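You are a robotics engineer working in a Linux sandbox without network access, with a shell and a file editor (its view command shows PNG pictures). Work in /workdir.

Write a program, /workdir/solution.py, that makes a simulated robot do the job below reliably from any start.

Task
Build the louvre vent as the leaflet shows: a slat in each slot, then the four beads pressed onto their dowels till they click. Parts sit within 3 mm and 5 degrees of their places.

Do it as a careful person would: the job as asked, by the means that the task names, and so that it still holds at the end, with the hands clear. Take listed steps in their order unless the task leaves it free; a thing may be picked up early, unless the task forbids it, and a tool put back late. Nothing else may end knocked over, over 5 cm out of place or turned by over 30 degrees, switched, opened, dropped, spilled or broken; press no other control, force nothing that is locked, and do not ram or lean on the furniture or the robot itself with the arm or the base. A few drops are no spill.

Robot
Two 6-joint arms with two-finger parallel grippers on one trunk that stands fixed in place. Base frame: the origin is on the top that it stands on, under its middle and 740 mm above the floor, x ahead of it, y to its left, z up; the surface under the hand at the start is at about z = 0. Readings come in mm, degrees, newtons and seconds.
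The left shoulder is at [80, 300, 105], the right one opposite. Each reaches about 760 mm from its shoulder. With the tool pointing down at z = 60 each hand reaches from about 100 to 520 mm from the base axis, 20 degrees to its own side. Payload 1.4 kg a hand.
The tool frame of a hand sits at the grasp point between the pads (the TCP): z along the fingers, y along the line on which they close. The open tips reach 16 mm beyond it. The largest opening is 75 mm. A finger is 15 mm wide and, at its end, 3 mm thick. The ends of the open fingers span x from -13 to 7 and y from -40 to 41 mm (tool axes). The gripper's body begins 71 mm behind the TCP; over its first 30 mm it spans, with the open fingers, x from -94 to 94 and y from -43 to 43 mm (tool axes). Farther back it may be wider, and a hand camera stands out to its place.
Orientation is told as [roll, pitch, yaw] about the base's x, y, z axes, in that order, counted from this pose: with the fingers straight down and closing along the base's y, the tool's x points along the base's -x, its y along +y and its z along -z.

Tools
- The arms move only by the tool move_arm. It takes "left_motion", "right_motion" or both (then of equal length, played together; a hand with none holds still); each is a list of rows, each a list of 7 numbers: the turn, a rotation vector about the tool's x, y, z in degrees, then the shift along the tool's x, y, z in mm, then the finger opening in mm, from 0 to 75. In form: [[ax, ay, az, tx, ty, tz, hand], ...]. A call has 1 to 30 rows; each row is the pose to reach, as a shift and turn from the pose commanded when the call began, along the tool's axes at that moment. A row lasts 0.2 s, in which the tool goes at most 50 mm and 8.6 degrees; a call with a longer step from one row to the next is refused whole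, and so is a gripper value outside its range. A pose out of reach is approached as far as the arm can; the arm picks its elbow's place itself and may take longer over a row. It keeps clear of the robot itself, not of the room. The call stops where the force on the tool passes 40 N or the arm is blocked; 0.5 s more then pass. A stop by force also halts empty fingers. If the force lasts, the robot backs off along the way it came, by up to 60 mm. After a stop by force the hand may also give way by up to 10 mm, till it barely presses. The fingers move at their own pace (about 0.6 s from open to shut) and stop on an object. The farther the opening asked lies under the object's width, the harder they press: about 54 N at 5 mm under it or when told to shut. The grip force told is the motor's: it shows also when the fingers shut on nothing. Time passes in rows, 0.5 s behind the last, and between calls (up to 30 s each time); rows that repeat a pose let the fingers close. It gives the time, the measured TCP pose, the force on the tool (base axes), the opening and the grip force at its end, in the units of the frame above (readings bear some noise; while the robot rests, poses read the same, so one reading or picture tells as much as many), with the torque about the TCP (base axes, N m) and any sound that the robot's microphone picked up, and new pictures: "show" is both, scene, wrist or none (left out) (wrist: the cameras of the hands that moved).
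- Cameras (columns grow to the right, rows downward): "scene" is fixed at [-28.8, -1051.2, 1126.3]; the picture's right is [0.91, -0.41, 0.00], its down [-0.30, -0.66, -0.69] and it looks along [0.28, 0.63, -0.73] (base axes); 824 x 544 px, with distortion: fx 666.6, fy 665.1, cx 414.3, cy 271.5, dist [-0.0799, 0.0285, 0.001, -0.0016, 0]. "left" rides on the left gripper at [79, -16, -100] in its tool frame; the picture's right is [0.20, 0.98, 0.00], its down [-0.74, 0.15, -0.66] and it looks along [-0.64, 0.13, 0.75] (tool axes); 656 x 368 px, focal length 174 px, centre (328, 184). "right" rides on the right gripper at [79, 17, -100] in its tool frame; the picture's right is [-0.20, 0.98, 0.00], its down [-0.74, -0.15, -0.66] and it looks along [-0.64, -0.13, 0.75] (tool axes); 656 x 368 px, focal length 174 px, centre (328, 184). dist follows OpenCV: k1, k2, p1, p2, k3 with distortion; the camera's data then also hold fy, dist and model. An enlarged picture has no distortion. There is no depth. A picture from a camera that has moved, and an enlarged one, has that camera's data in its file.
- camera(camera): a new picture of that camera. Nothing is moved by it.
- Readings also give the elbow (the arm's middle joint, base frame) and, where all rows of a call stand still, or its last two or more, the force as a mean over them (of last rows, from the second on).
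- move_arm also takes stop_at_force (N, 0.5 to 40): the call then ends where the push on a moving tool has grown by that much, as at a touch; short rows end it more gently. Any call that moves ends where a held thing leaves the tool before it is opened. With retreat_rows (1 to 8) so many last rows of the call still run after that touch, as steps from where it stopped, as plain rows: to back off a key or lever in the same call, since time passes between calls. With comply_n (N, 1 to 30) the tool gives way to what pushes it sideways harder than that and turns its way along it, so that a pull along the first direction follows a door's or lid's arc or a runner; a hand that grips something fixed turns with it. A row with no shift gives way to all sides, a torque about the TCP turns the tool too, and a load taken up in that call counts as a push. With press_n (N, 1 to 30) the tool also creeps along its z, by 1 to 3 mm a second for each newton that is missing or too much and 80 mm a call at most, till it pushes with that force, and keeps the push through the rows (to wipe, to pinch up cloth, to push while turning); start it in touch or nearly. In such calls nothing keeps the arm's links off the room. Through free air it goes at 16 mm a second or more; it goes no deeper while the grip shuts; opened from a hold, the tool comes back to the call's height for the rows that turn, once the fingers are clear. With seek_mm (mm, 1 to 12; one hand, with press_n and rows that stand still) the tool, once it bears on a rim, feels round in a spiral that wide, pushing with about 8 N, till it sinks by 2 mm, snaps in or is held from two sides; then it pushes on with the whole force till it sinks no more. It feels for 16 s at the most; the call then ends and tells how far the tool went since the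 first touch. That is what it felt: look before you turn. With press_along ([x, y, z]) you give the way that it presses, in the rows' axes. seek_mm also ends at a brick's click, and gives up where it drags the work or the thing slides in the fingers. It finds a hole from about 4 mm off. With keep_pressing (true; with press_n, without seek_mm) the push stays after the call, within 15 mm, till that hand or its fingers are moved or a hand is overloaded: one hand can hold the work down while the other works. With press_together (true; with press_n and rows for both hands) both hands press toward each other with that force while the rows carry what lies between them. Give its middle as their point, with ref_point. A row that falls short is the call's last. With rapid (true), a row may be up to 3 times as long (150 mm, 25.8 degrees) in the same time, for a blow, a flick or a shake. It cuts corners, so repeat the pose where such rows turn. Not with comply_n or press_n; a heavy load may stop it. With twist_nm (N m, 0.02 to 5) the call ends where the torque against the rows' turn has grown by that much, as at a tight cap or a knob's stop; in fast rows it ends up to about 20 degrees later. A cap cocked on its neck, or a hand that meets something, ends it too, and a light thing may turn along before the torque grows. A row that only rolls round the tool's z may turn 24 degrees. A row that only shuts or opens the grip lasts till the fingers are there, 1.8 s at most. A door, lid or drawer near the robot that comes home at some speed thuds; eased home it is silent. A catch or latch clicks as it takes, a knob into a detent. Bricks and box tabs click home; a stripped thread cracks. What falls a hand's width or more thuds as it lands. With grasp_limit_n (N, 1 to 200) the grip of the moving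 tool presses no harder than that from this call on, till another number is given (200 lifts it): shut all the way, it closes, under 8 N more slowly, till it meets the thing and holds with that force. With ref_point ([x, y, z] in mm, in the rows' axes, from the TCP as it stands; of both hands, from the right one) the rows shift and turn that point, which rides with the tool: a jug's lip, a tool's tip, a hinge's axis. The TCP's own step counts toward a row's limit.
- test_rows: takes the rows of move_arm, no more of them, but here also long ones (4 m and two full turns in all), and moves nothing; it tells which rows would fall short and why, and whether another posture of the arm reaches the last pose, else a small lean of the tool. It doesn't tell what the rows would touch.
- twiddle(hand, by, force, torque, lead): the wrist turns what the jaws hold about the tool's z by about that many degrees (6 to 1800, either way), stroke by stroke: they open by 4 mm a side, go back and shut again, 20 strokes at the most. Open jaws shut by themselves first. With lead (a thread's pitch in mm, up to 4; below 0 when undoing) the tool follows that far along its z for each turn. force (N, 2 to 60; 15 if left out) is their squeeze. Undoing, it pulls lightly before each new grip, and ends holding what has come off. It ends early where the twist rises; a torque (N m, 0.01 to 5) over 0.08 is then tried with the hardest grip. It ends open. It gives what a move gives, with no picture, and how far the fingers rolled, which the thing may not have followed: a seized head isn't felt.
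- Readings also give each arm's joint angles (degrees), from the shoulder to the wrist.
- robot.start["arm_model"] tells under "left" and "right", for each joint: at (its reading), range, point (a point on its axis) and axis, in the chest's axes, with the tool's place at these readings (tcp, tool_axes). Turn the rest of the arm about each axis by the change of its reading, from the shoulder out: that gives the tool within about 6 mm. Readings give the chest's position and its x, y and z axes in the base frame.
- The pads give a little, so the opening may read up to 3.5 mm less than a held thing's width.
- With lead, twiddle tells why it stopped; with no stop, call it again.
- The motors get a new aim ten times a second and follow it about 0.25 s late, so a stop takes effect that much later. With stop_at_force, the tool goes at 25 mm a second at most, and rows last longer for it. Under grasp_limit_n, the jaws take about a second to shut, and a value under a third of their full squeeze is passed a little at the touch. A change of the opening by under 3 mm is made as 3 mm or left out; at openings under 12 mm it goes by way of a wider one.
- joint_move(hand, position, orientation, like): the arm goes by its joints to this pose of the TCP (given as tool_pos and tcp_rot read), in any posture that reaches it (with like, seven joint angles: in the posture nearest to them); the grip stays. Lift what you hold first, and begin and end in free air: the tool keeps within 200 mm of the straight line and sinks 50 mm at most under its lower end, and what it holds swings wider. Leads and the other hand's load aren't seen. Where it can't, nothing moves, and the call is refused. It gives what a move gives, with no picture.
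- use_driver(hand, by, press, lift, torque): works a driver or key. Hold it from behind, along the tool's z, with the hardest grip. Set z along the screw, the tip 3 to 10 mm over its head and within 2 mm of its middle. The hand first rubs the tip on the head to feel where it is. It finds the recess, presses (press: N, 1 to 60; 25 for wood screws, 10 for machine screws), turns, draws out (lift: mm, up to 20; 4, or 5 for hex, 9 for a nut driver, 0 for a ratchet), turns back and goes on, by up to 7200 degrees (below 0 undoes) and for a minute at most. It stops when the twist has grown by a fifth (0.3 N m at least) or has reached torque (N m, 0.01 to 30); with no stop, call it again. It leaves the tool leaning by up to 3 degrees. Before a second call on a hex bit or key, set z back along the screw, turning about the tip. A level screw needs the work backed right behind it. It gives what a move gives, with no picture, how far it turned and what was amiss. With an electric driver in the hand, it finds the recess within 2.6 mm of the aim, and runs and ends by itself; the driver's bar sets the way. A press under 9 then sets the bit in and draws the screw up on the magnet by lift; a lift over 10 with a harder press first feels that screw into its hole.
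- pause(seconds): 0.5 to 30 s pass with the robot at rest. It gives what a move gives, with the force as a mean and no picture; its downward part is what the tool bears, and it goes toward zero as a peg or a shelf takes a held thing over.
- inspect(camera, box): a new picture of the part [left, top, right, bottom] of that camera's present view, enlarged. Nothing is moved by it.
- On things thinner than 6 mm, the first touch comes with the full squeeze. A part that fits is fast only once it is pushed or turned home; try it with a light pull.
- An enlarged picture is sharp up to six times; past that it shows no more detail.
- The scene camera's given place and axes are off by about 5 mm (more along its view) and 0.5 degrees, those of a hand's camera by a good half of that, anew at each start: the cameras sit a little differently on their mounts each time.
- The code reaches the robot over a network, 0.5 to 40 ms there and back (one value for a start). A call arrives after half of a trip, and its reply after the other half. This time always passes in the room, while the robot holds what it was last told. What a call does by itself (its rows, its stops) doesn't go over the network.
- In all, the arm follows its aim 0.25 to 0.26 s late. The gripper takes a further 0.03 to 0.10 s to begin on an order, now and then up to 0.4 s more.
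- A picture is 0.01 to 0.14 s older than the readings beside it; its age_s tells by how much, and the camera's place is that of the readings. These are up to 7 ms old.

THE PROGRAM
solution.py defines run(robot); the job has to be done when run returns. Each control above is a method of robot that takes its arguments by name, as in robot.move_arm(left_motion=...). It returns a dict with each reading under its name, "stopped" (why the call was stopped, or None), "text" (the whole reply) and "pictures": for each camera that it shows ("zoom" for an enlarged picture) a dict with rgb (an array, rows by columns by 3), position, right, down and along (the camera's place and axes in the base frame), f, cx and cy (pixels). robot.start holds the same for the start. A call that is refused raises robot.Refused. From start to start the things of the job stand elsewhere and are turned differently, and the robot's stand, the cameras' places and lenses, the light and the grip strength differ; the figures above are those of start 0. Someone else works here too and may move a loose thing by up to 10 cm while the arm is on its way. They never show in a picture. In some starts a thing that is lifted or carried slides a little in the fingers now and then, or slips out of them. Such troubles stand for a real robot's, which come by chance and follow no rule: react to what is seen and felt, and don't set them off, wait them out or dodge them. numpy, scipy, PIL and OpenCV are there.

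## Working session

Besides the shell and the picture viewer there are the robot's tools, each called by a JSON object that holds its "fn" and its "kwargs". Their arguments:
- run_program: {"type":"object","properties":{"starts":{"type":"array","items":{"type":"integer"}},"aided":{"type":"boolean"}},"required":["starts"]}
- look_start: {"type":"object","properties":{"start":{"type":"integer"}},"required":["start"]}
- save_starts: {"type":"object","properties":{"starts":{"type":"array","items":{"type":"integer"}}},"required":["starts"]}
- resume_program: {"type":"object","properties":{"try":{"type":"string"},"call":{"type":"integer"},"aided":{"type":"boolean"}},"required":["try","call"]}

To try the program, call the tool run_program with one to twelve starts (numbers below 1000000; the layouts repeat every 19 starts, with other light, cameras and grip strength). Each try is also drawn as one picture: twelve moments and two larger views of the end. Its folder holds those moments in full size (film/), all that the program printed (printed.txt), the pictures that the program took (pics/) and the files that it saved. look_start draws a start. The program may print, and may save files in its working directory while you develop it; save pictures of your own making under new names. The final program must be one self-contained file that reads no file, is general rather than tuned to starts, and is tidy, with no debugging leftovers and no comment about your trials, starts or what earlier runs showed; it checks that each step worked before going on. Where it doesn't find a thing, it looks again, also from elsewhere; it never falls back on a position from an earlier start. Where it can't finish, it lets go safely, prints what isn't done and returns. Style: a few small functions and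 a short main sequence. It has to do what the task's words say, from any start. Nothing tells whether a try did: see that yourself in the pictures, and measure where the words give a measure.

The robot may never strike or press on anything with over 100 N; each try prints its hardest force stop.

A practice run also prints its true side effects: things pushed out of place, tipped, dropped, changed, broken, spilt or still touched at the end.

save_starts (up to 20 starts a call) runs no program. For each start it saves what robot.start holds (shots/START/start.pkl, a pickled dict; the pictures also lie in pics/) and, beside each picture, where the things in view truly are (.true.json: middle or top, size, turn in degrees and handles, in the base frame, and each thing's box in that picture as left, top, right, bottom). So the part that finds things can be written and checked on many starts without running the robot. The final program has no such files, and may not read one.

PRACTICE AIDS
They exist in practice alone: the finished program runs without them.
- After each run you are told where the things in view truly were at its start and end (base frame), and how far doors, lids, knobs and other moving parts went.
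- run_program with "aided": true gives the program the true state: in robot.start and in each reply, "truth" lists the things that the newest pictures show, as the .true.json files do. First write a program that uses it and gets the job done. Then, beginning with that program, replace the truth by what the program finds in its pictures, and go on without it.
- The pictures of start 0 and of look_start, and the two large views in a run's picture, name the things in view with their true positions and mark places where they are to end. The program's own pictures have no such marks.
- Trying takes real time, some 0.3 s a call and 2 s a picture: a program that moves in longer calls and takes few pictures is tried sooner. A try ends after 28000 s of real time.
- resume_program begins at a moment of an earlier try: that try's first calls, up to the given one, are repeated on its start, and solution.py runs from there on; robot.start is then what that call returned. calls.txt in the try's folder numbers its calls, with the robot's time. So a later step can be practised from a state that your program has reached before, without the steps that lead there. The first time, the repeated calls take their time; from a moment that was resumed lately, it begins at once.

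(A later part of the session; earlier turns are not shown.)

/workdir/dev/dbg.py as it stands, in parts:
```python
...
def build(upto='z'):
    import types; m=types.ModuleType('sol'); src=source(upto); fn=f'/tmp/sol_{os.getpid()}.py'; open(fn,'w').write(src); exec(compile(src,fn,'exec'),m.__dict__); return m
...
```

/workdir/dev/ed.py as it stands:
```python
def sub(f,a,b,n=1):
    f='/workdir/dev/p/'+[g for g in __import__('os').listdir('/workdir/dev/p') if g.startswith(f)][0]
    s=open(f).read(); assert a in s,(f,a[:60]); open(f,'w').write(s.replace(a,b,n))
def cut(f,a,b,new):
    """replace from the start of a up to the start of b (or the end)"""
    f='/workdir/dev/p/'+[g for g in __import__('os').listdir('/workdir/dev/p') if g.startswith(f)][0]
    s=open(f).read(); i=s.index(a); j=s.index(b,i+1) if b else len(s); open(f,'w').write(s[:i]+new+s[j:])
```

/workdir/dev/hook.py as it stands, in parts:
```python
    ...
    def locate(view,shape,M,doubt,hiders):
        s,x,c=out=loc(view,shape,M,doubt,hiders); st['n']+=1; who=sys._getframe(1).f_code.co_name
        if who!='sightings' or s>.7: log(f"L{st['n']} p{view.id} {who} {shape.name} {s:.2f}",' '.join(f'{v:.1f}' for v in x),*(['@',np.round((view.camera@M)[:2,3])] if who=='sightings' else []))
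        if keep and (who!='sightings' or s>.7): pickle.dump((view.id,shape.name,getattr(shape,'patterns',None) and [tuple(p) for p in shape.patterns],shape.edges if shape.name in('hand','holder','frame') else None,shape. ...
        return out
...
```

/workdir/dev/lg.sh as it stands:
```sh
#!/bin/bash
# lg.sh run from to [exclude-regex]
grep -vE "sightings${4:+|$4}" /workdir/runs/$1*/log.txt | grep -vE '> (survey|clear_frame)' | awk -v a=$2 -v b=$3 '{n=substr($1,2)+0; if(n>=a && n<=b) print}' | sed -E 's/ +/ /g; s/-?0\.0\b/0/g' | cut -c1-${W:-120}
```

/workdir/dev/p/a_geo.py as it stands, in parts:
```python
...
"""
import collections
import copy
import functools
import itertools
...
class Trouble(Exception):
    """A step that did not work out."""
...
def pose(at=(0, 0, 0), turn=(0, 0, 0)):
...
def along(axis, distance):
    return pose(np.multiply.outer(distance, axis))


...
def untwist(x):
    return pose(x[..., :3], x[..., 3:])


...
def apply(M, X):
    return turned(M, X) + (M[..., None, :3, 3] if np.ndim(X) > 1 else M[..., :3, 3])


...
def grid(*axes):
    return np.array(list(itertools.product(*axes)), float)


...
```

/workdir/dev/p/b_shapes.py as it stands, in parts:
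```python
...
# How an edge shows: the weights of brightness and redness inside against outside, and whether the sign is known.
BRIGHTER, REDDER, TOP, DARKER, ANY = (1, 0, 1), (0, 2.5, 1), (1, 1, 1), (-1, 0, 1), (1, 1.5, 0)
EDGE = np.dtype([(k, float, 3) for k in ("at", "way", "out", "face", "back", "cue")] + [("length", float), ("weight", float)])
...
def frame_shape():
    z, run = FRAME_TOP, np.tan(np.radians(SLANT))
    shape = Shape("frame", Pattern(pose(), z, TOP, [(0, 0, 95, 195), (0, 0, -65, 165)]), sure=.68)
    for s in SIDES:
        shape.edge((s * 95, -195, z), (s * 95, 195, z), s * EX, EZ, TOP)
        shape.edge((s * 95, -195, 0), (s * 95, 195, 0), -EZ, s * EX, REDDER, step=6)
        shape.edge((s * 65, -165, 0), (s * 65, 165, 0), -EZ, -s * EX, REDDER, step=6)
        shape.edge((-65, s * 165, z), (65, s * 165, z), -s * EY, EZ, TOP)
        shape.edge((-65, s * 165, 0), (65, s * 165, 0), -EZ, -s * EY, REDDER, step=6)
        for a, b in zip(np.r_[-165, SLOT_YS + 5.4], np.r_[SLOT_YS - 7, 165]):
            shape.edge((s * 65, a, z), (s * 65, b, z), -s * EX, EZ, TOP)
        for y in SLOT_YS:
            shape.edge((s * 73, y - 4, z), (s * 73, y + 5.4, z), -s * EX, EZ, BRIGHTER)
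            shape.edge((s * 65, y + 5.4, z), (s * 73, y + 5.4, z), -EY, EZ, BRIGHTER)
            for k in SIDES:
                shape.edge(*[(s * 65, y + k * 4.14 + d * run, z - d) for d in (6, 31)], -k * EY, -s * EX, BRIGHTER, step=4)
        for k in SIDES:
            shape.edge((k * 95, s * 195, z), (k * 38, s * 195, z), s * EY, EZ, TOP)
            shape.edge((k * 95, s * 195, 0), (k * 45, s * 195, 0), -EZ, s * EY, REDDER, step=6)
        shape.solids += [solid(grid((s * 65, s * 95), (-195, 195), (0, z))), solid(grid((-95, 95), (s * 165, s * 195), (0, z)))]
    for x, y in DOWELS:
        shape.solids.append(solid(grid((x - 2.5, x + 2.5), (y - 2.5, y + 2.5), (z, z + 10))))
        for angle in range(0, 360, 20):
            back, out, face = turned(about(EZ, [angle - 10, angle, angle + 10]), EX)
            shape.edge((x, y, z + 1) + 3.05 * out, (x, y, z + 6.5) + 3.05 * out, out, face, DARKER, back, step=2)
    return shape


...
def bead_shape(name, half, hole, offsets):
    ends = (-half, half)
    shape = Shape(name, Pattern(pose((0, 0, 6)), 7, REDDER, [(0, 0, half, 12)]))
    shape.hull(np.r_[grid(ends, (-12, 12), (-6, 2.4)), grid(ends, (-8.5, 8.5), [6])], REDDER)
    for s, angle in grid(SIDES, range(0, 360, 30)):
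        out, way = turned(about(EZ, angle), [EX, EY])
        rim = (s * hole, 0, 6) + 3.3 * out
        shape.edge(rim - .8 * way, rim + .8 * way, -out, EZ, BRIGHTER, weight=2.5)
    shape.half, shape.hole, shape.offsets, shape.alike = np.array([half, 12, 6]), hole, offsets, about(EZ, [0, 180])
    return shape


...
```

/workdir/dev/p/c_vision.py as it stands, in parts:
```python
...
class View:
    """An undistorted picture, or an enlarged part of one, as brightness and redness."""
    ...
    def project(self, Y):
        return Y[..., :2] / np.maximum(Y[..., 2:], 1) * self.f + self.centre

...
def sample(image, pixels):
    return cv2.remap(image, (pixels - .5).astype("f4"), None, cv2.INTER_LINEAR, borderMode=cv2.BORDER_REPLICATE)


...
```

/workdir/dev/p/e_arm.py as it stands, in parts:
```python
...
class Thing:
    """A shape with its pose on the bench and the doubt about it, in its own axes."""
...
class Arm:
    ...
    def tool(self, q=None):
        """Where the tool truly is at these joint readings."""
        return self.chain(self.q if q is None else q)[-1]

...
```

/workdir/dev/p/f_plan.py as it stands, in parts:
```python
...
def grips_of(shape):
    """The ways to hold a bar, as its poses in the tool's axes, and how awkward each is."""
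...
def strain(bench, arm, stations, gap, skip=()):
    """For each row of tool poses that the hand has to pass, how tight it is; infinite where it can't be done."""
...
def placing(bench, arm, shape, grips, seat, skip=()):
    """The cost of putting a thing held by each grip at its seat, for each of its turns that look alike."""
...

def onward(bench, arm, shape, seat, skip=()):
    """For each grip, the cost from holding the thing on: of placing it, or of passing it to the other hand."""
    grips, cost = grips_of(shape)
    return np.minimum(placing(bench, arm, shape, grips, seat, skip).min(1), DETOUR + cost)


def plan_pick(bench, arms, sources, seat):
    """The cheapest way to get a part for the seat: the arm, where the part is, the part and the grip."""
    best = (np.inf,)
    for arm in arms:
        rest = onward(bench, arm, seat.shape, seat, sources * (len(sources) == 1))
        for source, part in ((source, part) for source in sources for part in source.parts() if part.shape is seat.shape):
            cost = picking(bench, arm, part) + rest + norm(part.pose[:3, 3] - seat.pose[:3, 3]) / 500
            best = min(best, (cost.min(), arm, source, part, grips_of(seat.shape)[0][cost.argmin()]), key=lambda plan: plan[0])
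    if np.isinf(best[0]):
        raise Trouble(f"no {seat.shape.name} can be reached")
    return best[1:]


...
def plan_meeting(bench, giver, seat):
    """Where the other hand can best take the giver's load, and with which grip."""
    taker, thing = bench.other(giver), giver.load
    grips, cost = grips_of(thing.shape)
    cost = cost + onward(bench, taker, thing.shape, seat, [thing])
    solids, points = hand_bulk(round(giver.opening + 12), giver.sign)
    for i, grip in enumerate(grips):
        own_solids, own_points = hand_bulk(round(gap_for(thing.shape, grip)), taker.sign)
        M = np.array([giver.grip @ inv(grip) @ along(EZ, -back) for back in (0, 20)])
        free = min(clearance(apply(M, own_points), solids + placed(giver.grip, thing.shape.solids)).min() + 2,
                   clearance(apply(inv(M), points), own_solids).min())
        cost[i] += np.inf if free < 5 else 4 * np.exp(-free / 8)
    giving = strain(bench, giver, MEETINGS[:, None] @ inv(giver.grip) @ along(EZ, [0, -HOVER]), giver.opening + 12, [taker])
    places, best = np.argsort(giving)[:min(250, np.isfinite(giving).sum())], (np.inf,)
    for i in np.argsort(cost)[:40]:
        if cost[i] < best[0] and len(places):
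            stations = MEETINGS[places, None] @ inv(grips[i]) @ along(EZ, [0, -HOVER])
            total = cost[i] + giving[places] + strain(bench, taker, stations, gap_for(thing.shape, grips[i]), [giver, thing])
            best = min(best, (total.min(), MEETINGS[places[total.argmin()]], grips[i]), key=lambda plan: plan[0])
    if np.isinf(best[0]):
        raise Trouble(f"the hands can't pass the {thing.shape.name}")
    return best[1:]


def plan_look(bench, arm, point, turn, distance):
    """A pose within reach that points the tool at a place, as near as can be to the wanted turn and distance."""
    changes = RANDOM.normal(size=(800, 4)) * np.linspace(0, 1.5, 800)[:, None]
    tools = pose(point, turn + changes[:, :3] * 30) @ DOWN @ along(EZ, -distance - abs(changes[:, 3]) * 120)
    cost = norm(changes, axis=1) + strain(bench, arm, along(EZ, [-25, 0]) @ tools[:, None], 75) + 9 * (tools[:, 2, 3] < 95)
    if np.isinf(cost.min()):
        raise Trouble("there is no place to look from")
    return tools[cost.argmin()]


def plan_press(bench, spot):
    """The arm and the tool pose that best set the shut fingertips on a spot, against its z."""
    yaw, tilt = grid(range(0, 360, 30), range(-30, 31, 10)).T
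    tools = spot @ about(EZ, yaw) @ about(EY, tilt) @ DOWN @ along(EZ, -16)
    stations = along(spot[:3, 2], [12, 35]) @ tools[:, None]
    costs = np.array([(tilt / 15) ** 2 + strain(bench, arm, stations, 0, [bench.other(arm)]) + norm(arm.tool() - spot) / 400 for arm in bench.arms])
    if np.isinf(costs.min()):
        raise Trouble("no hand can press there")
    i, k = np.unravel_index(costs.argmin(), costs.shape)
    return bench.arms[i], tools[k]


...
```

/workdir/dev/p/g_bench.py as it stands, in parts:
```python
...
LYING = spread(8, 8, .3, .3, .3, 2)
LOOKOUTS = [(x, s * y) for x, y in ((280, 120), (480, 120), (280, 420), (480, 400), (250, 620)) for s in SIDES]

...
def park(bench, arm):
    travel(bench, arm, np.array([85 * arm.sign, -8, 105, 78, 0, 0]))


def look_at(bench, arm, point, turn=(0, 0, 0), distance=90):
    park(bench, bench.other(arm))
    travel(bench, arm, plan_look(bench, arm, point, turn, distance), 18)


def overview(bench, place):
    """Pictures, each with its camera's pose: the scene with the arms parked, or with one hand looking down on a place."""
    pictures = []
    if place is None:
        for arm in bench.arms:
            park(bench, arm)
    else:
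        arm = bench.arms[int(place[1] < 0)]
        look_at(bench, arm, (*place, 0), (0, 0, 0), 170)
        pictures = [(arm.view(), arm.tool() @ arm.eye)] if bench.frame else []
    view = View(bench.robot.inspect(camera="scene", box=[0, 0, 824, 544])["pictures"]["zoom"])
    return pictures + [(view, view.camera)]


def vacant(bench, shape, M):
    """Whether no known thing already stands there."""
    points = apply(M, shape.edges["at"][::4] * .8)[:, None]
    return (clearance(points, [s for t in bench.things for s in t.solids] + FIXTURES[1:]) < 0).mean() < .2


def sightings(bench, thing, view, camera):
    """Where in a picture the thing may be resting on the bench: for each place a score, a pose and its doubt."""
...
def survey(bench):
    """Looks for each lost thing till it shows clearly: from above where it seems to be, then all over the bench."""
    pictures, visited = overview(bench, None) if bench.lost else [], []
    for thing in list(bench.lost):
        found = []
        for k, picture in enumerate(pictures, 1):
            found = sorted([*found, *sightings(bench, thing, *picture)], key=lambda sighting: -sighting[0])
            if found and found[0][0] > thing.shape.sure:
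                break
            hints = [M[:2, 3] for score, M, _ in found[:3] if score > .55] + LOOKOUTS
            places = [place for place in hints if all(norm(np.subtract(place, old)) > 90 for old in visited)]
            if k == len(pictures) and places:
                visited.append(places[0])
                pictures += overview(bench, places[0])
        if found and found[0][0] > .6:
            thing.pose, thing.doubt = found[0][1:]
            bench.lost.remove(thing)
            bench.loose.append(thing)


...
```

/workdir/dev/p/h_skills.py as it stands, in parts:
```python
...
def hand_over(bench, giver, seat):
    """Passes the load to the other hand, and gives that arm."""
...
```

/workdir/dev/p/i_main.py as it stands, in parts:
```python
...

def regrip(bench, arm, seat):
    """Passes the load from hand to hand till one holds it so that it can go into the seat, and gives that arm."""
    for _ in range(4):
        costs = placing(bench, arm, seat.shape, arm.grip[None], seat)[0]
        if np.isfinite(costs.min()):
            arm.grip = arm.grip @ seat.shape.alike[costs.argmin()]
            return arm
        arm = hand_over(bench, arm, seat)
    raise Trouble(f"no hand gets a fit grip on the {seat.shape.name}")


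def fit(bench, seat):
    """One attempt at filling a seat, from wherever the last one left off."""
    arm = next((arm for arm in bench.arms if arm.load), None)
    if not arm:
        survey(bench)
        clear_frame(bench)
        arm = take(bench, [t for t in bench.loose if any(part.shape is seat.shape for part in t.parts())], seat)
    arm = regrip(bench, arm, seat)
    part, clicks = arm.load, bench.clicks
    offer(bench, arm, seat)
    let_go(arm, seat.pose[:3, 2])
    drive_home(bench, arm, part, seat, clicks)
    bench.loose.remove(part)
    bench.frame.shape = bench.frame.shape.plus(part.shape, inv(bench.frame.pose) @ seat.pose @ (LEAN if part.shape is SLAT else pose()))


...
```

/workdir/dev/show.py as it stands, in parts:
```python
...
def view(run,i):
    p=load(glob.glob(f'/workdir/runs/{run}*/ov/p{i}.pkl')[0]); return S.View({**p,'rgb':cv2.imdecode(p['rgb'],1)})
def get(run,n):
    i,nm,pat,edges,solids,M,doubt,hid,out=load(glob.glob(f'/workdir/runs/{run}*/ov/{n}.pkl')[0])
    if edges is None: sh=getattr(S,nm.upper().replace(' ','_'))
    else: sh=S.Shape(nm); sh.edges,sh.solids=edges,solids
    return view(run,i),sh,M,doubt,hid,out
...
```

{"fn": "run_program", "kwargs": {"starts": [1,3,4,5,7,8,10,11]}}

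```text
start 1: the program ran to its end; ended at 1332 s after 650 calls; force stops 0; side effects: none; picture: runs/020_start1/film.png
truly, at the start (base frame, mm): louvre slat middle [233.0, 278.0, 28.0], turned -96.0 degrees; louvre slat middle [228.0, 236.0, 28.0], turned -96.0 degrees; louvre slat middle [224.0, 194.0, 28.0], turned -96.0 degrees; louvre slat middle [219.0, 152.0, 28.0], turned -96.0 degrees; louvre slat middle [214.0, 111.0, 28.0], turned -96.0 degrees; louvre slat middle [129.0, -451.0, 28.0], turned -79.0 degrees; louvre slat middle [137.0, -492.0, 28.0], turned -79.0 degrees; louvre slat middle [144.0, -533.0, 28.0], turned -79.0 degrees; louvre slat middle [152.0, -575.0, 28.0], turned -79.0 degrees; long bead middle [351.0, -5.0, 6.0], turned -89.0 degrees; short bead middle [437.0, 268.0, 6.0], turned 0.0 degrees; long bead middle [418.0, -200.0, 6.0], turned -94.0 degrees; short bead middle [321.0, -597.0, 6.0], turned 7.0 degrees; leaflet middle [567.0, -248.0, 133.0], turned -92.0 degrees; slat holder middle [224.0, 194.0, 11.0], turned -96.0 degrees; slat holder middle [140.0, -513.0, 11.0], turned -79.0 degrees
truly, at the end (base frame, mm): louvre slat middle [235.0, -12.0, 20.0], turned 90.0 degrees; louvre slat middle [235.0, -46.0, 20.0], turned 90.0 degrees; louvre slat middle [235.0, -80.0, 20.0], turned 90.0 degrees; louvre slat middle [235.0, -114.0, 20.0], turned 90.0 degrees; louvre slat middle [235.0, -148.0, 20.0], turned 90.0 degrees; louvre slat middle [235.0, -250.0, 20.0], turned -90.0 degrees; louvre slat middle [235.0, -284.0, 20.0], turned -90.0 degrees; louvre slat middle [235.0, -216.0, 20.0], turned -90.0 degrees; louvre slat middle [235.0, -182.0, 20.0], turned 90.0 degrees; long bead middle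 [158.0, -150.0, 46.0], turned -90.0 degrees; short bead middle [235.0, 27.0, 46.0], turned 90.0 degrees; long bead middle [312.0, -150.0, 46.0], turned -90.0 degrees; short bead middle [235.0, -327.0, 46.0], turned 90.0 degrees; slat holder middle [141.0, -515.0, 11.0], turned -79.0 degrees; slat holder middle [224.0, 194.0, 11.0], turned -97.0 degrees
c591 Trying again: the short bead didn't go in
650 1108

start 3: the program ran to its end; ended at 690 s after 308 calls; force stops 0; side effects: none; picture: runs/020_start3/film.png
truly, at the start (base frame, mm): louvre slat middle [241.0, 549.0, 28.0], turned -119.0 degrees; louvre slat middle [220.0, 512.0, 28.0], turned -119.0 degrees; louvre slat middle [199.0, 475.0, 28.0], turned -119.0 degrees; louvre slat middle [179.0, 439.0, 28.0], turned -119.0 degrees; louvre slat middle [158.0, 402.0, 28.0], turned -119.0 degrees; louvre slat middle [247.0, -153.0, 28.0], turned -87.0 degrees; louvre slat middle [249.0, -195.0, 28.0], turned -87.0 degrees; louvre slat middle [252.0, -237.0, 28.0], turned -87.0 degrees; louvre slat middle [254.0, -279.0, 28.0], turned -87.0 degrees; long bead middle [516.0, -38.0, 6.0], turned 93.0 degrees; short bead middle [467.0, 445.0, 6.0], turned 170.0 degrees; long bead middle [328.0, 153.0, 6.0], turned -74.0 degrees; short bead middle [442.0, -140.0, 6.0], turned -14.0 degrees; slat holder middle [250.0, -216.0, 11.0], turned -87.0 degrees; slat holder middle [199.0, 475.0, 11.0], turned -119.0 degrees; leaflet middle [662.0, 152.0, 133.0], turned -93.0 degrees
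truly, at the end (base frame, mm): louvre slat middle [241.0, 549.0, 28.0], turned -119.0 degrees; louvre slat middle [220.0, 512.0, 28.0], turned -119.0 degrees; louvre slat middle [199.0, 475.0, 28.0], turned -119.0 degrees; louvre slat middle [179.0, 439.0, 28.0], turned -119.0 degrees; louvre slat middle [158.0, 402.0, 28.0], turned -119.0 degrees; louvre slat middle [335.0, 11.0, 27.0], turned -90.0 degrees; louvre slat middle [253.0, -195.0, 28.0], turned -87.0 degrees; louvre slat middle [252.0, -237.0, 28.0], turned -87.0 degrees; louvre slat middle [135.0, -91.0, 18.0], turned -29.0 degrees; long bead middle [516.0, -38.0, 6.0], turned 93.0 degrees; short bead middle [467.0, 445.0, 6.0], turned 170.0 degrees; long bead middle [328.0, 153.0, 6.0], turned -74.0 degrees; short bead middle [442.0, -140.0, 6.0], turned -14.0 degrees; slat holder middle [199.0, 475.0, 11.0], turned -119.0 degrees; slat holder middle [251.0, -216.0, 11.0], turned -87.0 degrees
c155 Trying again: the slat doesn't go home
c165 Trying again: the slat slipped out of the fingers
c242 Trying again: the slat didn't go in
c257 Trying again: the slat didn't go in
c272 Trying again: the slat didn't go in
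c287 Trying again: the slat didn't go in
c302 Stopped, as the slat didn't go in. Not done: slat 1, slat 2, slat 3, slat 4, slat 5, slat 6, slat 7, slat 8, slat 9, long bead 1, long bead 2, short bead 1, short bead 2
308 548

start 4: the program ran to its end; ended at 135 s after 40 calls; force stops 0; side effects: none; picture: runs/020_start4/film.png
truly, at the start (base frame, mm): louvre slat middle [196.0, 356.0, 28.0], turned -96.0 degrees; louvre slat middle [192.0, 315.0, 28.0], turned -96.0 degrees; louvre slat middle [188.0, 273.0, 28.0], turned -96.0 degrees; louvre slat middle [184.0, 231.0, 28.0], turned -96.0 degrees; louvre slat middle [180.0, 189.0, 28.0], turned -96.0 degrees; louvre slat middle [245.0, -408.0, 28.0], turned -107.0 degrees; louvre slat middle [233.0, -448.0, 28.0], turned -107.0 degrees; louvre slat middle [221.0, -488.0, 28.0], turned -107.0 degrees; louvre slat middle [209.0, -529.0, 28.0], turned -107.0 degrees; long bead middle [433.0, -102.0, 6.0], turned -89.0 degrees; short bead middle [513.0, 283.0, 6.0], turned 147.0 degrees; long bead middle [484.0, -95.0, 6.0], turned -90.0 degrees; short bead middle [413.0, -444.0, 6.0], turned 127.0 degrees; slat holder middle [188.0, 273.0, 11.0], turned -96.0 degrees; slat holder middle [227.0, -468.0, 11.0], turned -107.0 degrees; leaflet middle [616.0, -123.0, 133.0], turned -92.0 degrees
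truly, at the end (base frame, mm): louvre slat middle [196.0, 356.0, 28.0], turned -96.0 degrees; louvre slat middle [192.0, 315.0, 28.0], turned -96.0 degrees; louvre slat middle [188.0, 273.0, 28.0], turned -96.0 degrees; louvre slat middle [184.0, 231.0, 28.0], turned -96.0 degrees; louvre slat middle [180.0, 189.0, 28.0], turned -96.0 degrees; louvre slat middle [245.0, -408.0, 28.0], turned -107.0 degrees; louvre slat middle [233.0, -448.0, 28.0], turned -107.0 degrees; louvre slat middle [221.0, -488.0, 28.0], turned -107.0 degrees; louvre slat middle [209.0, -529.0, 28.0], turned -107.0 degrees; long bead middle [433.0, -102.0, 6.0], turned -89.0 degrees; short bead middle [513.0, 283.0, 6.0], turned 147.0 degrees; long bead middle [484.0, -95.0, 6.0], turned -90.0 degrees; short bead middle [413.0, -444.0, 6.0], turned 127.0 degrees; slat holder middle [227.0, -468.0, 11.0], turned -107.0 degrees; slat holder middle [188.0, 273.0, 11.0], turned -96.0 degrees
c38 Stopped, as there is no place to look from. Not done: slat 1, slat 2, slat 3, slat 4, slat 5, slat 6, slat 7, slat 8, slat 9, long bead 1, long bead 2, short bead 1, short bead 2
40 151

start 5: the program ran to its end; ended at 1244 s after 504 calls; force stops 0; side effects: none; picture: runs/020_start5/film.png
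truly, at the start (base frame, mm): louvre slat middle [335.0, 222.0, 28.0], turned -106.0 degrees; louvre slat middle [323.0, 182.0, 28.0], turned -106.0 degrees; louvre slat middle [312.0, 141.0, 28.0], turned -106.0 degrees; louvre slat middle [300.0, 101.0, 28.0], turned -106.0 degrees; louvre slat middle [289.0, 61.0, 28.0], turned -106.0 degrees; louvre slat middle [177.0, -521.0, 28.0], turned -63.0 degrees; louvre slat middle [196.0, -558.0, 28.0], turned -63.0 degrees; louvre slat middle [215.0, -595.0, 28.0], turned -63.0 degrees; louvre slat middle [234.0, -633.0, 28.0], turned -63.0 degrees; long bead middle [475.0, -151.0, 6.0], turned -94.0 degrees; short bead middle [550.0, 173.0, 6.0], turned -137.0 degrees; long bead middle [533.0, -250.0, 6.0], turned -90.0 degrees; short bead middle [505.0, -569.0, 6.0], turned 72.0 degrees; slat holder middle [312.0, 141.0, 11.0], turned -106.0 degrees; leaflet middle [665.0, -260.0, 133.0], turned -91.0 degrees; slat holder middle [205.0, -577.0, 11.0], turned -63.0 degrees
truly, at the end (base frame, mm): louvre slat middle [335.0, 222.0, 28.0], turned -106.0 degrees; louvre slat middle [323.0, 182.0, 28.0], turned -106.0 degrees; louvre slat middle [312.0, 141.0, 28.0], turned -106.0 degrees; louvre slat middle [300.0, 101.0, 28.0], turned -106.0 degrees; louvre slat middle [289.0, 61.0, 28.0], turned -106.0 degrees; louvre slat middle [144.0, -49.0, 18.0], turned 151.0 degrees; louvre slat middle [196.0, -558.0, 28.0], turned -63.0 degrees; louvre slat middle [215.0, -596.0, 28.0], turned -63.0 degrees; louvre slat middle [235.0, -633.0, 28.0], turned -63.0 degrees; long bead middle [475.0, -151.0, 6.0], turned -94.0 degrees; short bead middle [550.0, 173.0, 6.0], turned -137.0 degrees; long bead middle [533.0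, -250.0, 6.0], turned -90.0 degrees; short bead middle [505.0, -569.0, 6.0], turned 72.0 degrees; slat holder middle [206.0, -577.0, 11.0], turned -63.0 degrees
c116 Trying again: no hand gets a fit grip on the slat
c181 Trying again: no hand gets a fit grip on the slat
c220 Trying again: out of reach
c290 Trying again: no hand gets a fit grip on the slat
c360 Trying again: no hand gets a fit grip on the slat
c427 Trying again: no hand gets a fit grip on the slat
c497 Stopped, as no hand gets a fit grip on the slat. Not done: slat 1, slat 2, slat 3, slat 4, slat 5, slat 6, slat 7, slat 8, slat 9, long bead 1, long bead 2, short bead 1, short bead 2
504 1051

start 7: the program ran to its end; ended at 1154 s after 611 calls; force stops 0; side effects: none; picture: runs/020_start7/film.png
truly, at the start (base frame, mm): louvre slat middle [306.0, 394.0, 28.0], turned -100.0 degrees; louvre slat middle [299.0, 352.0, 28.0], turned -100.0 degrees; louvre slat middle [292.0, 311.0, 28.0], turned -100.0 degrees; louvre slat middle [285.0, 269.0, 28.0], turned -100.0 degrees; louvre slat middle [277.0, 228.0, 28.0], turned -100.0 degrees; louvre slat middle [265.0, -310.0, 28.0], turned -115.0 degrees; louvre slat middle [247.0, -348.0, 28.0], turned -115.0 degrees; louvre slat middle [229.0, -386.0, 28.0], turned -115.0 degrees; louvre slat middle [211.0, -424.0, 28.0], turned -115.0 degrees; long bead middle [484.0, -53.0, 6.0], turned -93.0 degrees; short bead middle [466.0, 206.0, 6.0], turned -85.0 degrees; long bead middle [535.0, -51.0, 6.0], turned -90.0 degrees; short bead middle [438.0, -382.0, 6.0], turned -105.0 degrees; slat holder middle [292.0, 311.0, 11.0], turned -100.0 degrees; slat holder middle [238.0, -367.0, 11.0], turned -115.0 degrees; leaflet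 middle [665.0, -48.0, 133.0], turned -90.0 degrees
truly, at the end (base frame, mm): louvre slat middle [335.0, 88.0, 20.0], turned 90.0 degrees; louvre slat middle [335.0, 54.0, 20.0], turned 90.0 degrees; louvre slat middle [335.0, 20.0, 20.0], turned 90.0 degrees; louvre slat middle [335.0, -14.0, 20.0], turned 90.0 degrees; louvre slat middle [335.0, -48.0, 20.0], turned 90.0 degrees; louvre slat middle [335.0, -184.0, 20.0], turned -90.0 degrees; louvre slat middle [335.0, -150.0, 20.0], turned -90.0 degrees; louvre slat middle [335.0, -116.0, 20.0], turned -90.0 degrees; louvre slat middle [335.0, -82.0, 20.0], turned -90.0 degrees; long bead middle [412.0, -50.0, 46.0], turned -90.0 degrees; short bead middle [335.0, 127.0, 46.0], turned -90.0 degrees; long bead middle [258.0, -50.0, 46.0], turned -90.0 degrees; short bead middle [335.0, -227.0, 46.0], turned -90.0 degrees; slat holder middle [238.0, -366.0, 11.0], turned -115.0 degrees; slat holder middle [292.0, 311.0, 11.0], turned -100.0 degrees
c550 Trying again: the short bead didn't go in
611 954

start 8: the program ran to its end; ended at 1155 s after 609 calls; force stops 0; side effects: none; picture: runs/020_start8/film.png
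truly, at the start (base frame, mm): louvre slat middle [275.0, 374.0, 28.0], turned -104.0 degrees; louvre slat middle [265.0, 333.0, 28.0], turned -104.0 degrees; louvre slat middle [254.0, 293.0, 28.0], turned -104.0 degrees; louvre slat middle [244.0, 252.0, 28.0], turned -104.0 degrees; louvre slat middle [234.0, 211.0, 28.0], turned -104.0 degrees; louvre slat middle [307.0, -344.0, 28.0], turned -101.0 degrees; louvre slat middle [298.0, -386.0, 28.0], turned -101.0 degrees; louvre slat middle [290.0, -427.0, 28.0], turned -101.0 degrees; louvre slat middle [282.0, -468.0, 28.0], turned -101.0 degrees; long bead middle [484.0, 44.0, 6.0], turned -95.0 degrees; short bead middle [531.0, 334.0, 6.0], turned 123.0 degrees; long bead middle [348.0, -50.0, 6.0], turned 92.0 degrees; short bead middle [556.0, -287.0, 6.0], turned 80.0 degrees; slat holder middle [254.0, 293.0, 11.0], turned -104.0 degrees; slat holder middle [294.0, -406.0, 11.0], turned -101.0 degrees; leaflet middle [640.0, 30.0, 133.0], turned -94.0 degrees
truly, at the end (base frame, mm): louvre slat middle [335.0, 88.0, 20.0], turned 90.0 degrees; louvre slat middle [335.0, 54.0, 20.0], turned 90.0 degrees; louvre slat middle [335.0, 20.0, 20.0], turned 90.0 degrees; louvre slat middle [335.0, -14.0, 20.0], turned 90.0 degrees; louvre slat middle [335.0, -48.0, 20.0], turned 90.0 degrees; louvre slat middle [335.0, -184.0, 20.0], turned -90.0 degrees; louvre slat middle [335.0, -150.0, 20.0], turned -90.0 degrees; louvre slat middle [335.0, -116.0, 20.0], turned -90.0 degrees; louvre slat middle [335.0, -82.0, 20.0], turned -90.0 degrees; long bead middle [258.0, -50.0, 46.0], turned -90.0 degrees; short bead middle [335.0, 127.0, 46.0], turned 90.0 degrees; long bead middle [411.0, -50.0, 46.0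], turned 90.0 degrees; short bead middle [335.0, -227.0, 46.0], turned 90.0 degrees; slat holder middle [294.0, -407.0, 11.0], turned -101.0 degrees; slat holder middle [255.0, 293.0, 11.0], turned -104.0 degrees
c515 Trying again: the long bead didn't go in
609 988

start 10: the program ran to its end; ended at 1249 s after 652 calls; force stops 0; side effects: none; picture: runs/020_start10/film.png
truly, at the start (base frame, mm): louvre slat middle [246.0, 388.0, 28.0], turned -65.0 degrees; louvre slat middle [263.0, 349.0, 28.0], turned -65.0 degrees; louvre slat middle [281.0, 311.0, 28.0], turned -65.0 degrees; louvre slat middle [299.0, 273.0, 28.0], turned -65.0 degrees; louvre slat middle [317.0, 235.0, 28.0], turned -65.0 degrees; louvre slat middle [259.0, -343.0, 28.0], turned -104.0 degrees; louvre slat middle [248.0, -383.0, 28.0], turned -104.0 degrees; louvre slat middle [238.0, -424.0, 28.0], turned -104.0 degrees; louvre slat middle [228.0, -465.0, 28.0], turned -104.0 degrees; long bead middle [475.0, -71.0, 6.0], turned -96.0 degrees; short bead middle [469.0, 304.0, 6.0], turned 30.0 degrees; long bead middle [533.0, -50.0, 6.0], turned -90.0 degrees; short bead middle [576.0, -342.0, 6.0], turned -103.0 degrees; slat holder middle [243.0, -404.0, 11.0], turned -104.0 degrees; slat holder middle [281.0, 311.0, 11.0], turned -65.0 degrees; leaflet middle [663.0, -54.0, 133.0], turned -89.0 degrees
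truly, at the end (base frame, mm): louvre slat middle [335.0, 88.0, 20.0], turned 90.0 degrees; louvre slat middle [335.0, 54.0, 20.0], turned 90.0 degrees; louvre slat middle [335.0, 20.0, 20.0], turned 90.0 degrees; louvre slat middle [335.0, -14.0, 20.0], turned 90.0 degrees; louvre slat middle [335.0, -48.0, 20.0], turned 90.0 degrees; louvre slat middle [335.0, -184.0, 20.0], turned -90.0 degrees; louvre slat middle [335.0, -150.0, 20.0], turned -90.0 degrees; louvre slat middle [335.0, -116.0, 20.0], turned -90.0 degrees; louvre slat middle [335.0, -82.0, 20.0], turned -90.0 degrees; long bead middle [412.0, -50.0, 46.0], turned -90.0 degrees; short bead middle [335.0, 127.0, 46.0], turned 90.0 degrees; long bead middle [259.0, -50.0, 46.0], turned -90.0 degrees; short bead middle [335.0, -227.0, 46.0], turned -90.0 degrees; slat holder middle [243.0, -405.0, 11.0], turned -104.0 degrees; slat holder middle [282.0, 310.0, 11.0], turned -65.0 degrees
c621 Trying again: the short bead didn't go in
652 1050

start 11: the program ran to its end; ended at 68 s after 26 calls; force stops 0; side effects: none; picture: runs/020_start11/film.png
truly, at the start (base frame, mm): louvre slat middle [225.0, 303.0, 28.0], turned -77.0 degrees; louvre slat middle [234.0, 262.0, 28.0], turned -77.0 degrees; louvre slat middle [243.0, 221.0, 28.0], turned -77.0 degrees; louvre slat middle [252.0, 180.0, 28.0], turned -77.0 degrees; louvre slat middle [261.0, 139.0, 28.0], turned -77.0 degrees; louvre slat middle [198.0, -337.0, 28.0], turned -100.0 degrees; louvre slat middle [190.0, -378.0, 28.0], turned -100.0 degrees; louvre slat middle [182.0, -419.0, 28.0], turned -100.0 degrees; louvre slat middle [175.0, -461.0, 28.0], turned -100.0 degrees; long bead middle [480.0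, 4.0, 6.0], turned -89.0 degrees; short bead middle [206.0, 397.0, 6.0], turned 90.0 degrees; long bead middle [533.0, -100.0, 6.0], turned -90.0 degrees; short bead middle [413.0, -442.0, 6.0], turned -20.0 degrees; slat holder middle [243.0, 221.0, 11.0], turned -77.0 degrees; slat holder middle [186.0, -399.0, 11.0], turned -100.0 degrees; leaflet middle [668.0, -94.0, 133.0], turned -90.0 degrees
truly, at the end (base frame, mm): louvre slat middle [225.0, 303.0, 28.0], turned -77.0 degrees; louvre slat middle [234.0, 262.0, 28.0], turned -77.0 degrees; louvre slat middle [243.0, 221.0, 28.0], turned -77.0 degrees; louvre slat middle [252.0, 180.0, 28.0], turned -77.0 degrees; louvre slat middle [261.0, 139.0, 28.0], turned -77.0 degrees; louvre slat middle [198.0, -337.0, 28.0], turned -100.0 degrees; louvre slat middle [190.0, -378.0, 28.0], turned -100.0 degrees; louvre slat middle [182.0, -419.0, 28.0], turned -100.0 degrees; louvre slat middle [175.0, -461.0, 28.0], turned -100.0 degrees; long bead middle [480.0, 4.0, 6.0], turned -89.0 degrees; short bead middle [206.0, 397.0, 6.0], turned 90.0 degrees; long bead middle [533.0, -100.0, 6.0], turned -90.0 degrees; short bead middle [413.0, -442.0, 6.0], turned -20.0 degrees; slat holder middle [186.0, -399.0, 11.0], turned -100.0 degrees; slat holder middle [243.0, 221.0, 11.0], turned -77.0 degrees
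c26 Stopped, as there is no place to look from. Not done: slat 1, slat 2, slat 3, slat 4, slat 5, slat 6, slat 7, slat 8, slat 9, long bead 1, long bead 2, short bead 1, short bead 2
26 78
```

```bash
cd /workdir/dev; grep -E 'sightings (long|short)|FOUND|overview' ../runs/020_start3/log.txt | sed -E 's/ +/ /g; s/sightings //; s/( -?[0-9]+\.[0-9]){6}//' | cut -c1-330 | head -30; echo; for s in 4 11; do grep -E 'overview|TROUBLE' ../runs/020_start$s/log.txt | sed -E 's/ +/ /g'| tail -3; done; echo; W=150 ./lg.sh 020_start5 40 117 'see|overview' | head -20
```

```text
c6 > overview t9
c7 > overview 280 -120 t16
c10 > overview 280 120 t22
c15 > overview 480 -120 t32
c19 > overview 480 120 t41
c22 > overview 280 -420 t51
c25 > overview 280 420 t62
c28 > overview 480 -400 t72
c31 > overview 480 400 t81
c34 > overview 250 -620 t89
c37 > overview 250 620 t99
c55 > overview t132
c58 > overview [236.3,514.9] t139
c61 > overview 280 -120 t155
c66 L179 p22 long bead 0.83 @ [533. -33.]
c66 L187 p23 long bead 0.74 @ [327. 142.]
c66 L188 p23 long bead 0.77 @ [499. -27.]
c66 L193 p24 long bead 0.81 @ [533. -33.]
c66 L202 p25 long bead 0.74 @ [523. -26.]
c66 > overview [534.8,-32.9] t179
c69 L214 p27 long bead 0.94 @ [518. -28.]
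c69 L229 p23 long bead 0.73 @ [327. 142.]
c69 L230 p23 long bead 0.77 @ [499. -27.]
c69 > overview [340.3,171.4] t201
c74 L270 p29 long bead 0.80 @ [328. 146.]
c74 L271 p29 long bead 0.70 @ [334. 119.]
c74 L272 p29 long bead 0.72 @ [347. 74.]
c74 > overview [366.3,82.4] t216
c77 L284 p31 long bead 0.80 @ [324. 151.]
c77 L285 p31 long bead 0.71 @ [334. 124.]

c32 > overview 280 120 t124
c38 > overview [185.9,277.1] t145
c38 !! TROUBLE overview there is no place to look from
c23 > overview t48
c26 > overview [203.9,-358.1] t78
c26 !! TROUBLE overview there is no place to look from

c40 = plan_pick right holder@[210, -574, 0] slat@[181, -518, 28] [0, 0, 21, 0, 180, 0]
c49 > hand_over right seat slat@[341, -379, 20] t140
c49 = plan_meeting [300, 0, 210, 0, -127, 127] [0, 0, 21, 0, 0, -180]
c66 > hand_over left seat slat@[341, -379, 20] t176
c66 = plan_meeting [300, 0, 210, 0, -127, 127] [1, 0, 21, -179, 0, 16]
c82 > hand_over right seat slat@[341, -379, 20] t204
c82 = plan_meeting [300, 0, 210, 0, -127, 127] [-15, 0, 21, 0, 0, -180]
c100 > hand_over left seat slat@[341, -379, 20] t233
c100 = plan_meeting [300, 0, 210, 0, -127, 127] [1, 0, 21, -179, 0, 16]
c116 PRINT Trying again: no hand gets a fit grip on the slat
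c116 > hand_over right seat slat@[341, -379, 20] t261
c116 = plan_meeting [300, 0, 210, 0, -127, 127] [-15, 0, 21, 0, 0, -180]
```

```bash
cd /workdir/dev; grep -E 'sightings (long|short)|FOUND|overview' ../runs/020_start3/log.txt | sed -E 's/ +/ /g; s/sightings //; s/( -?[0-9]+\.[0-9]){6}//' | cut -c1-330 | tail -n +31 | awk '$5>=.75 || $6>=.75 || /FOUND/' | grep -v overview | head -24; python3 show.py 020_start3 p5 270 284; cp ../v/a.png /tmp/1.png; python3 - <<'EOF'
import cv2
a=cv2.imread('/tmp/1.png'); print(a.shape)
EOF
```

```text
c89 L312 p35 long bead 0.71 @ [455. 376.]
c89 L316 p35 long bead 0.86 @ [329. 150.]
c89 L317 p35 long bead 0.87 @ [448. 166.]
c89 L345 p25 short bead 0.77 @ [487. 466.]
c89 L347 p26 short bead 0.82 @ [ 458. -135.]
c89 L354 p27 short bead 0.89 @ [ 441. -128.]
c89 L387 p25 short bead 0.77 @ [487. 466.]
c92 L465 p37 short bead 0.85 @ [464. 444.]
c92 FOUND [('leaflet', [586, 162, -2]), ('frame', [352, 156, 0]), ('holder', [212, 488, -30]), ('holder', [264, -212, 3]), ('long bead', [532, -37, -87]), ('long bead', [465, 171, -90]), ('short bead', [457, -138, 76]), ('short bead', [483, 454, 79])] []
(1086, 1648, 3)
```

View /workdir/v/a.png

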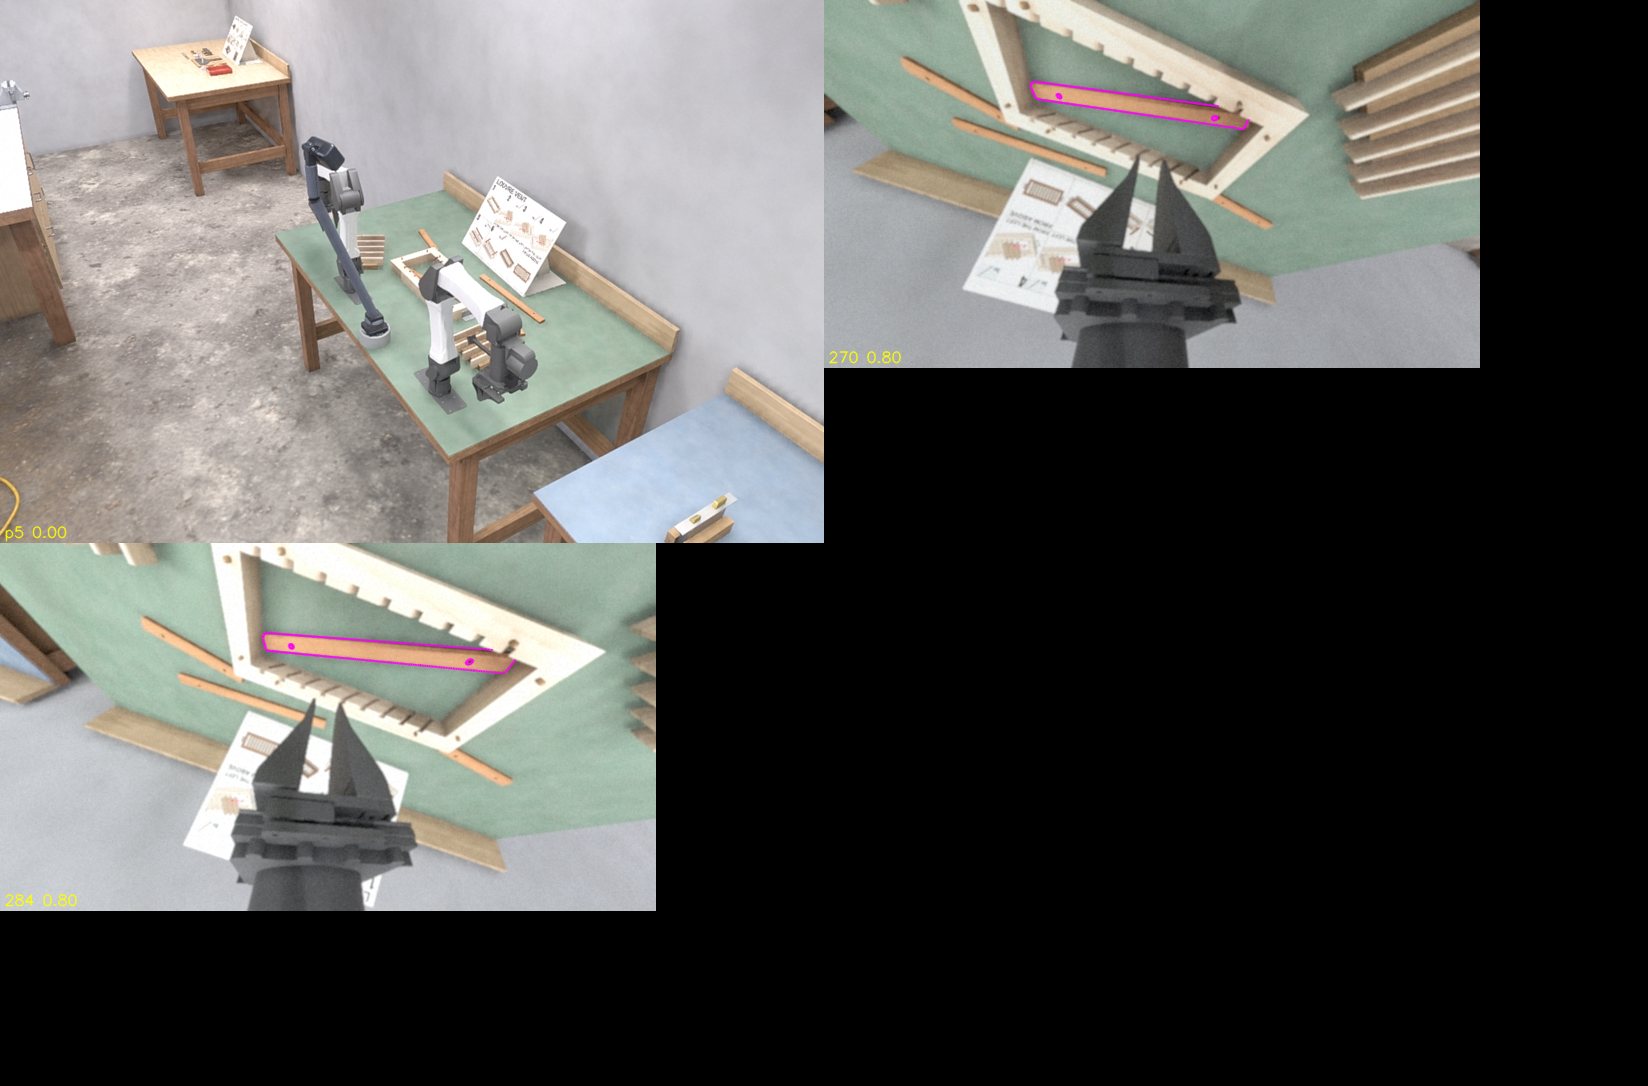

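```bash
cd /workdir/dev; cat > t9.py <<'EOF'
from show import *
import show
S=build(); show.S=S
class B: things=[]
b=B()
for i in (5,6,10,12,14):
    v=view('020_start3',i); r=sorted(S.sightings(b,S.Thing(S.FRAME),v,v.camera),key=lambda s:-s[0])
    print(i,[(round(s,2),M[:2,3].round()) for s,M,_ in r[:2]])
for n in (187,193,214,270,284,312,316,317,345,354,465):
    v,sh,M,doubt,hid,(s,x,c)=get('020_start3',n); row=[]
    for w in (2.5,1,.6,.4):
        sh=S.copy.copy(sh); sh.edges=sh.edges.copy(); m=sh.edges['cue'][:,1]>0; sh.edges['cue'][m,1]=w
        row.append(round(S.locate(v,sh,M,doubt,hid)[0],2))
    X=S.grid(np.linspace(-.8,.8,9)*sh.half[0],(-4,4),[6]); c=S.sample(v.rgb,v.project(S.apply(M@S.untwist(x),X))[None])[0]; c=np.median(c,0)
    print(n,sh.name,(v.camera@M)[:2,3].round(),*row,c.round(),round(c[0]/c[1],2))
EOF
python3 t9.py
```

```text
5 [(np.float64(0.37), array([358., 156.])), (np.float64(0.2), array([427., -37.]))]
6 [(np.float64(0.42), array([352., 154.])), (np.float64(0.22), array([ 329., -108.]))]
10 [(np.float64(0.53), array([353., 156.])), (np.float64(0.23), array([ 377., -114.]))]
12 [(np.float64(0.67), array([352., 156.])), (np.float64(0.41), array([355., 233.]))]
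14 [(np.float64(0.65), array([352., 156.])), (np.float64(0.36), array([353., 213.]))]
187 long bead [327. 142.] 0.74 0.73 0.73 0.74 [225. 161. 111.] 1.39
193 long bead [533. -33.] 0.81 0.81 0.81 0.81 [239. 185. 136.] 1.3
214 long bead [518. -28.] 0.94 0.94 0.94 0.94 [195. 127.  83.] 1.53
270 long bead [328. 146.] 0.8 0.78 0.79 0.79 [199. 142.  96.] 1.41
284 long bead [324. 151.] 0.8 0.8 0.8 0.79 [228. 162. 114.] 1.41
312 long bead [455. 376.] 0.52 0.71 0.7 0.69 [239. 197. 162.] 1.21
316 long bead [329. 150.] 0.86 0.86 0.86 0.86 [225. 157. 108.] 1.43
317 long bead [448. 166.] 0.87 0.85 0.38 0.0 [253. 239. 215.] 1.06
345 short bead [487. 466.] 0.77 0.77 0.77 0.77 [193. 130.  86.] 1.48
354 short bead [ 441. -128.] 0.89 0.89 0.89 0.89 [167. 110.  72.] 1.52
465 short bead [464. 444.] 0.85 0.85 0.85 0.85 [194. 136.  95.] 1.43
```

```bash
cd /workdir/dev; cat > /tmp/e5.py <<'EOF'
import sys; sys.path.insert(0,'/workdir/dev')
from ed import *
sub('b','BRIGHTER, REDDER, TOP, DARKER, ANY = (1, 0, 1), (0, 2.5, 1), (1, 1, 1), (-1, 0, 1), (1, 1.5, 0)','BRIGHTER, DARKER, REDDER, ORANGE, TOP, ANY = (1, 0, 1), (-1, 0, 1), (0, 2.5, 1), (0, .45, 1), (1, 1, 1), (1, 1.5, 0)')
sub('b','Pattern(pose((0, 0, 6)), 7, REDDER,','Pattern(pose((0, 0, 6)), 7, ORANGE,')
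sub('b','[6])], REDDER)','[6])], ORANGE)')
sub('b','(0, 0, -65, 165)]), sure=.68)','(0, 0, -65, 165)]), sure=.6)')
sub('g','found[0][0] > .6:','found[0][0] > .7 * thing.shape.sure:')
sub('g','((280, 120), (480, 120), (280, 420), (480, 400), (250, 620))','((250, 600), (300, 120), (480, 400), (300, 380), (480, 120))')
sub('g','''                pictures += overview(bench, places[0])
''','''                pictures += overview(bench, places[0])
''')
cut('g','def overview(','def vacant(','''def overview(bench, place):
    """Pictures, each with its camera's pose: the scene with the arms parked, or with one hand looking down on a place."""
    pictures = []
    with contextlib.suppress(Trouble):
        if place is None:
            for arm in bench.arms:
                park(bench, arm)
        else:
            arm = bench.arms[int(place[1] < 0)]
            look_at(bench, arm, (*place, 0), (0, 0, 0), 170)
            pictures = [(arm.view(), arm.tool() @ arm.eye)] if bench.frame else []
    view = View(bench.robot.inspect(camera="scene", box=[0, 0, 824, 544])["pictures"]["zoom"])
    return pictures + [(view, view.camera)]


''')
sub('a','import collections\n','import collections\nimport contextlib\n')
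cut('f','def plan_look(','def plan_press','''def plan_look(bench, arm, point, turn, distance):
    """A pose within reach that points the tool at a place, as near as can be to the wanted turn and distance."""
    changes = RANDOM.normal(size=(1200, 6)) * np.linspace(0, 1.5, 1200)[:, None]
    tools = pose(point, turn + changes[:, :3] * 30) @ DOWN @ pose(changes[:, 3:] * (.5, .5, 0) * distance)
    tools = tools @ along(EZ, -distance - abs(changes[:, 5]) * 120)
    cost = norm(changes, axis=1) + strain(bench, arm, along(EZ, [-25, 0]) @ tools[:, None], 40) + 9 * (tools[:, 2, 3] < 95)
    if np.isinf(cost.min()):
        raise Trouble("there is no place to look from")
    return tools[cost.argmin()]


''')
cut('f','def onward(','def plan_pick','''def onward(bench, arm, shape, seat, skip=()):
    """The cost of placing the thing from each grip, and that of passing it to the other hand first."""
    grips, cost = grips_of(shape)
    own, other = (placing(bench, hand, shape, grips, seat, skip).min(1) for hand in (arm, bench.other(arm)))
    return own, DETOUR + cost + min((cost + other).min(), DETOUR + (cost + own).min())


''')
sub('f','rest = onward(bench, arm, seat.shape, seat, sources * (len(sources) == 1))','rest = np.minimum(*onward(bench, arm, seat.shape, seat, sources * (len(sources) == 1)))')
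sub('f','cost = cost + onward(bench, taker, thing.shape, seat, [thing])','cost = cost + np.minimum(*onward(bench, taker, thing.shape, seat, [thing]))')
cut('i','def regrip(','def fit(','''def regrip(bench, arm, seat):
    """Passes the load from hand to hand till one holds it so that it can go into the seat, and gives that arm."""
    for patience in 3, 6, 12, 100:
        costs = placing(bench, arm, seat.shape, arm.grip[None], seat)[0]
        if costs.min() < onward(bench, arm, seat.shape, seat)[1].min() + patience:
            arm.grip = arm.grip @ seat.shape.alike[costs.argmin()]
            return arm
        arm = hand_over(bench, arm, seat)
    raise Trouble(f"no hand gets a fit grip on the {seat.shape.name}")


''')
EOF
python3 /tmp/e5.py; W=130 ./lg.sh 020_start1 578 591 'see_load' | tail -14; W=130 ./lg.sh 020_start7 540 550 'see_load'| tail -8;  W=130 ./lg.sh 020_start8 505 515 'see_load'| tail -9; W=130 ./lg.sh 020_start10 610 621 'see_load'| tail -8
```

```text
c545 = misfit [[-0.4,-0.4],[0.9,0.4],[-0.3,-0.4]]
c547 L281 p150 see frame 0.73 0.5 -0.2 0.4 0 -0.1 -0.1
c547 = misfit [[0.5,0.5],[0.5,0],[-1.4,-1.0]]
c549 L284 p151 see frame 0.74 -0.8 -0.5 -1.6 -0.2 0.2 0
c549 = misfit [[0.3,-0.1],[0.6,0.3],[7.7,-3.0]]
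c550 !! TROUBLE offer the short bead didn't go in
c550 PRINT Trying again: the short bead didn't go in
c550 > offer right seat short bead@[346, -217, 46] t842
c510 = misfit [[0,0],[-0.4,0],[0.5,0.2]]
c512 L296 p139 see frame 0.83 0.1 0 0.2 0 -0.1 0
c512 = misfit [[0.4,0.4],[0.5,0.4],[-1.7,0.8]]
c513 STOP stopped in row 3 (right hand): the force on the tool changed by as much as was asked; the commanded pose now l
c514 L298 p140 see frame 0.85 -0.3 0.3 0 0 0 0
c514 = misfit [[0,0],[1.1,1.0],[5.0,5.3]]
c515 !! TROUBLE offer the long bead didn't go in
c515 PRINT Trying again: the long bead didn't go in
c515 > offer right seat long bead@[260, -40, 46] t812
c615 = misfit [[0.3,0.3],[-0.6,-0.9],[0.3,0.8]]
c618 L336 p173 see frame 0.79 0.3 0.2 0.3 0 -0.1 0
c618 = misfit [[0.4,0.4],[-0.6,-0.4],[-1.4,-1.5]]
c620 L339 p174 see frame 0.82 -0.4 0.4 -1.0 0.1 0.1 0
c620 = misfit [[0.2,-0.2],[-0.8,-0.6],[8.2,-2.8]]
c621 !! TROUBLE offer the short bead didn't go in
c621 PRINT Trying again: the short bead didn't go in
c621 > offer left seat short bead@[320, 124, 46] t979
```

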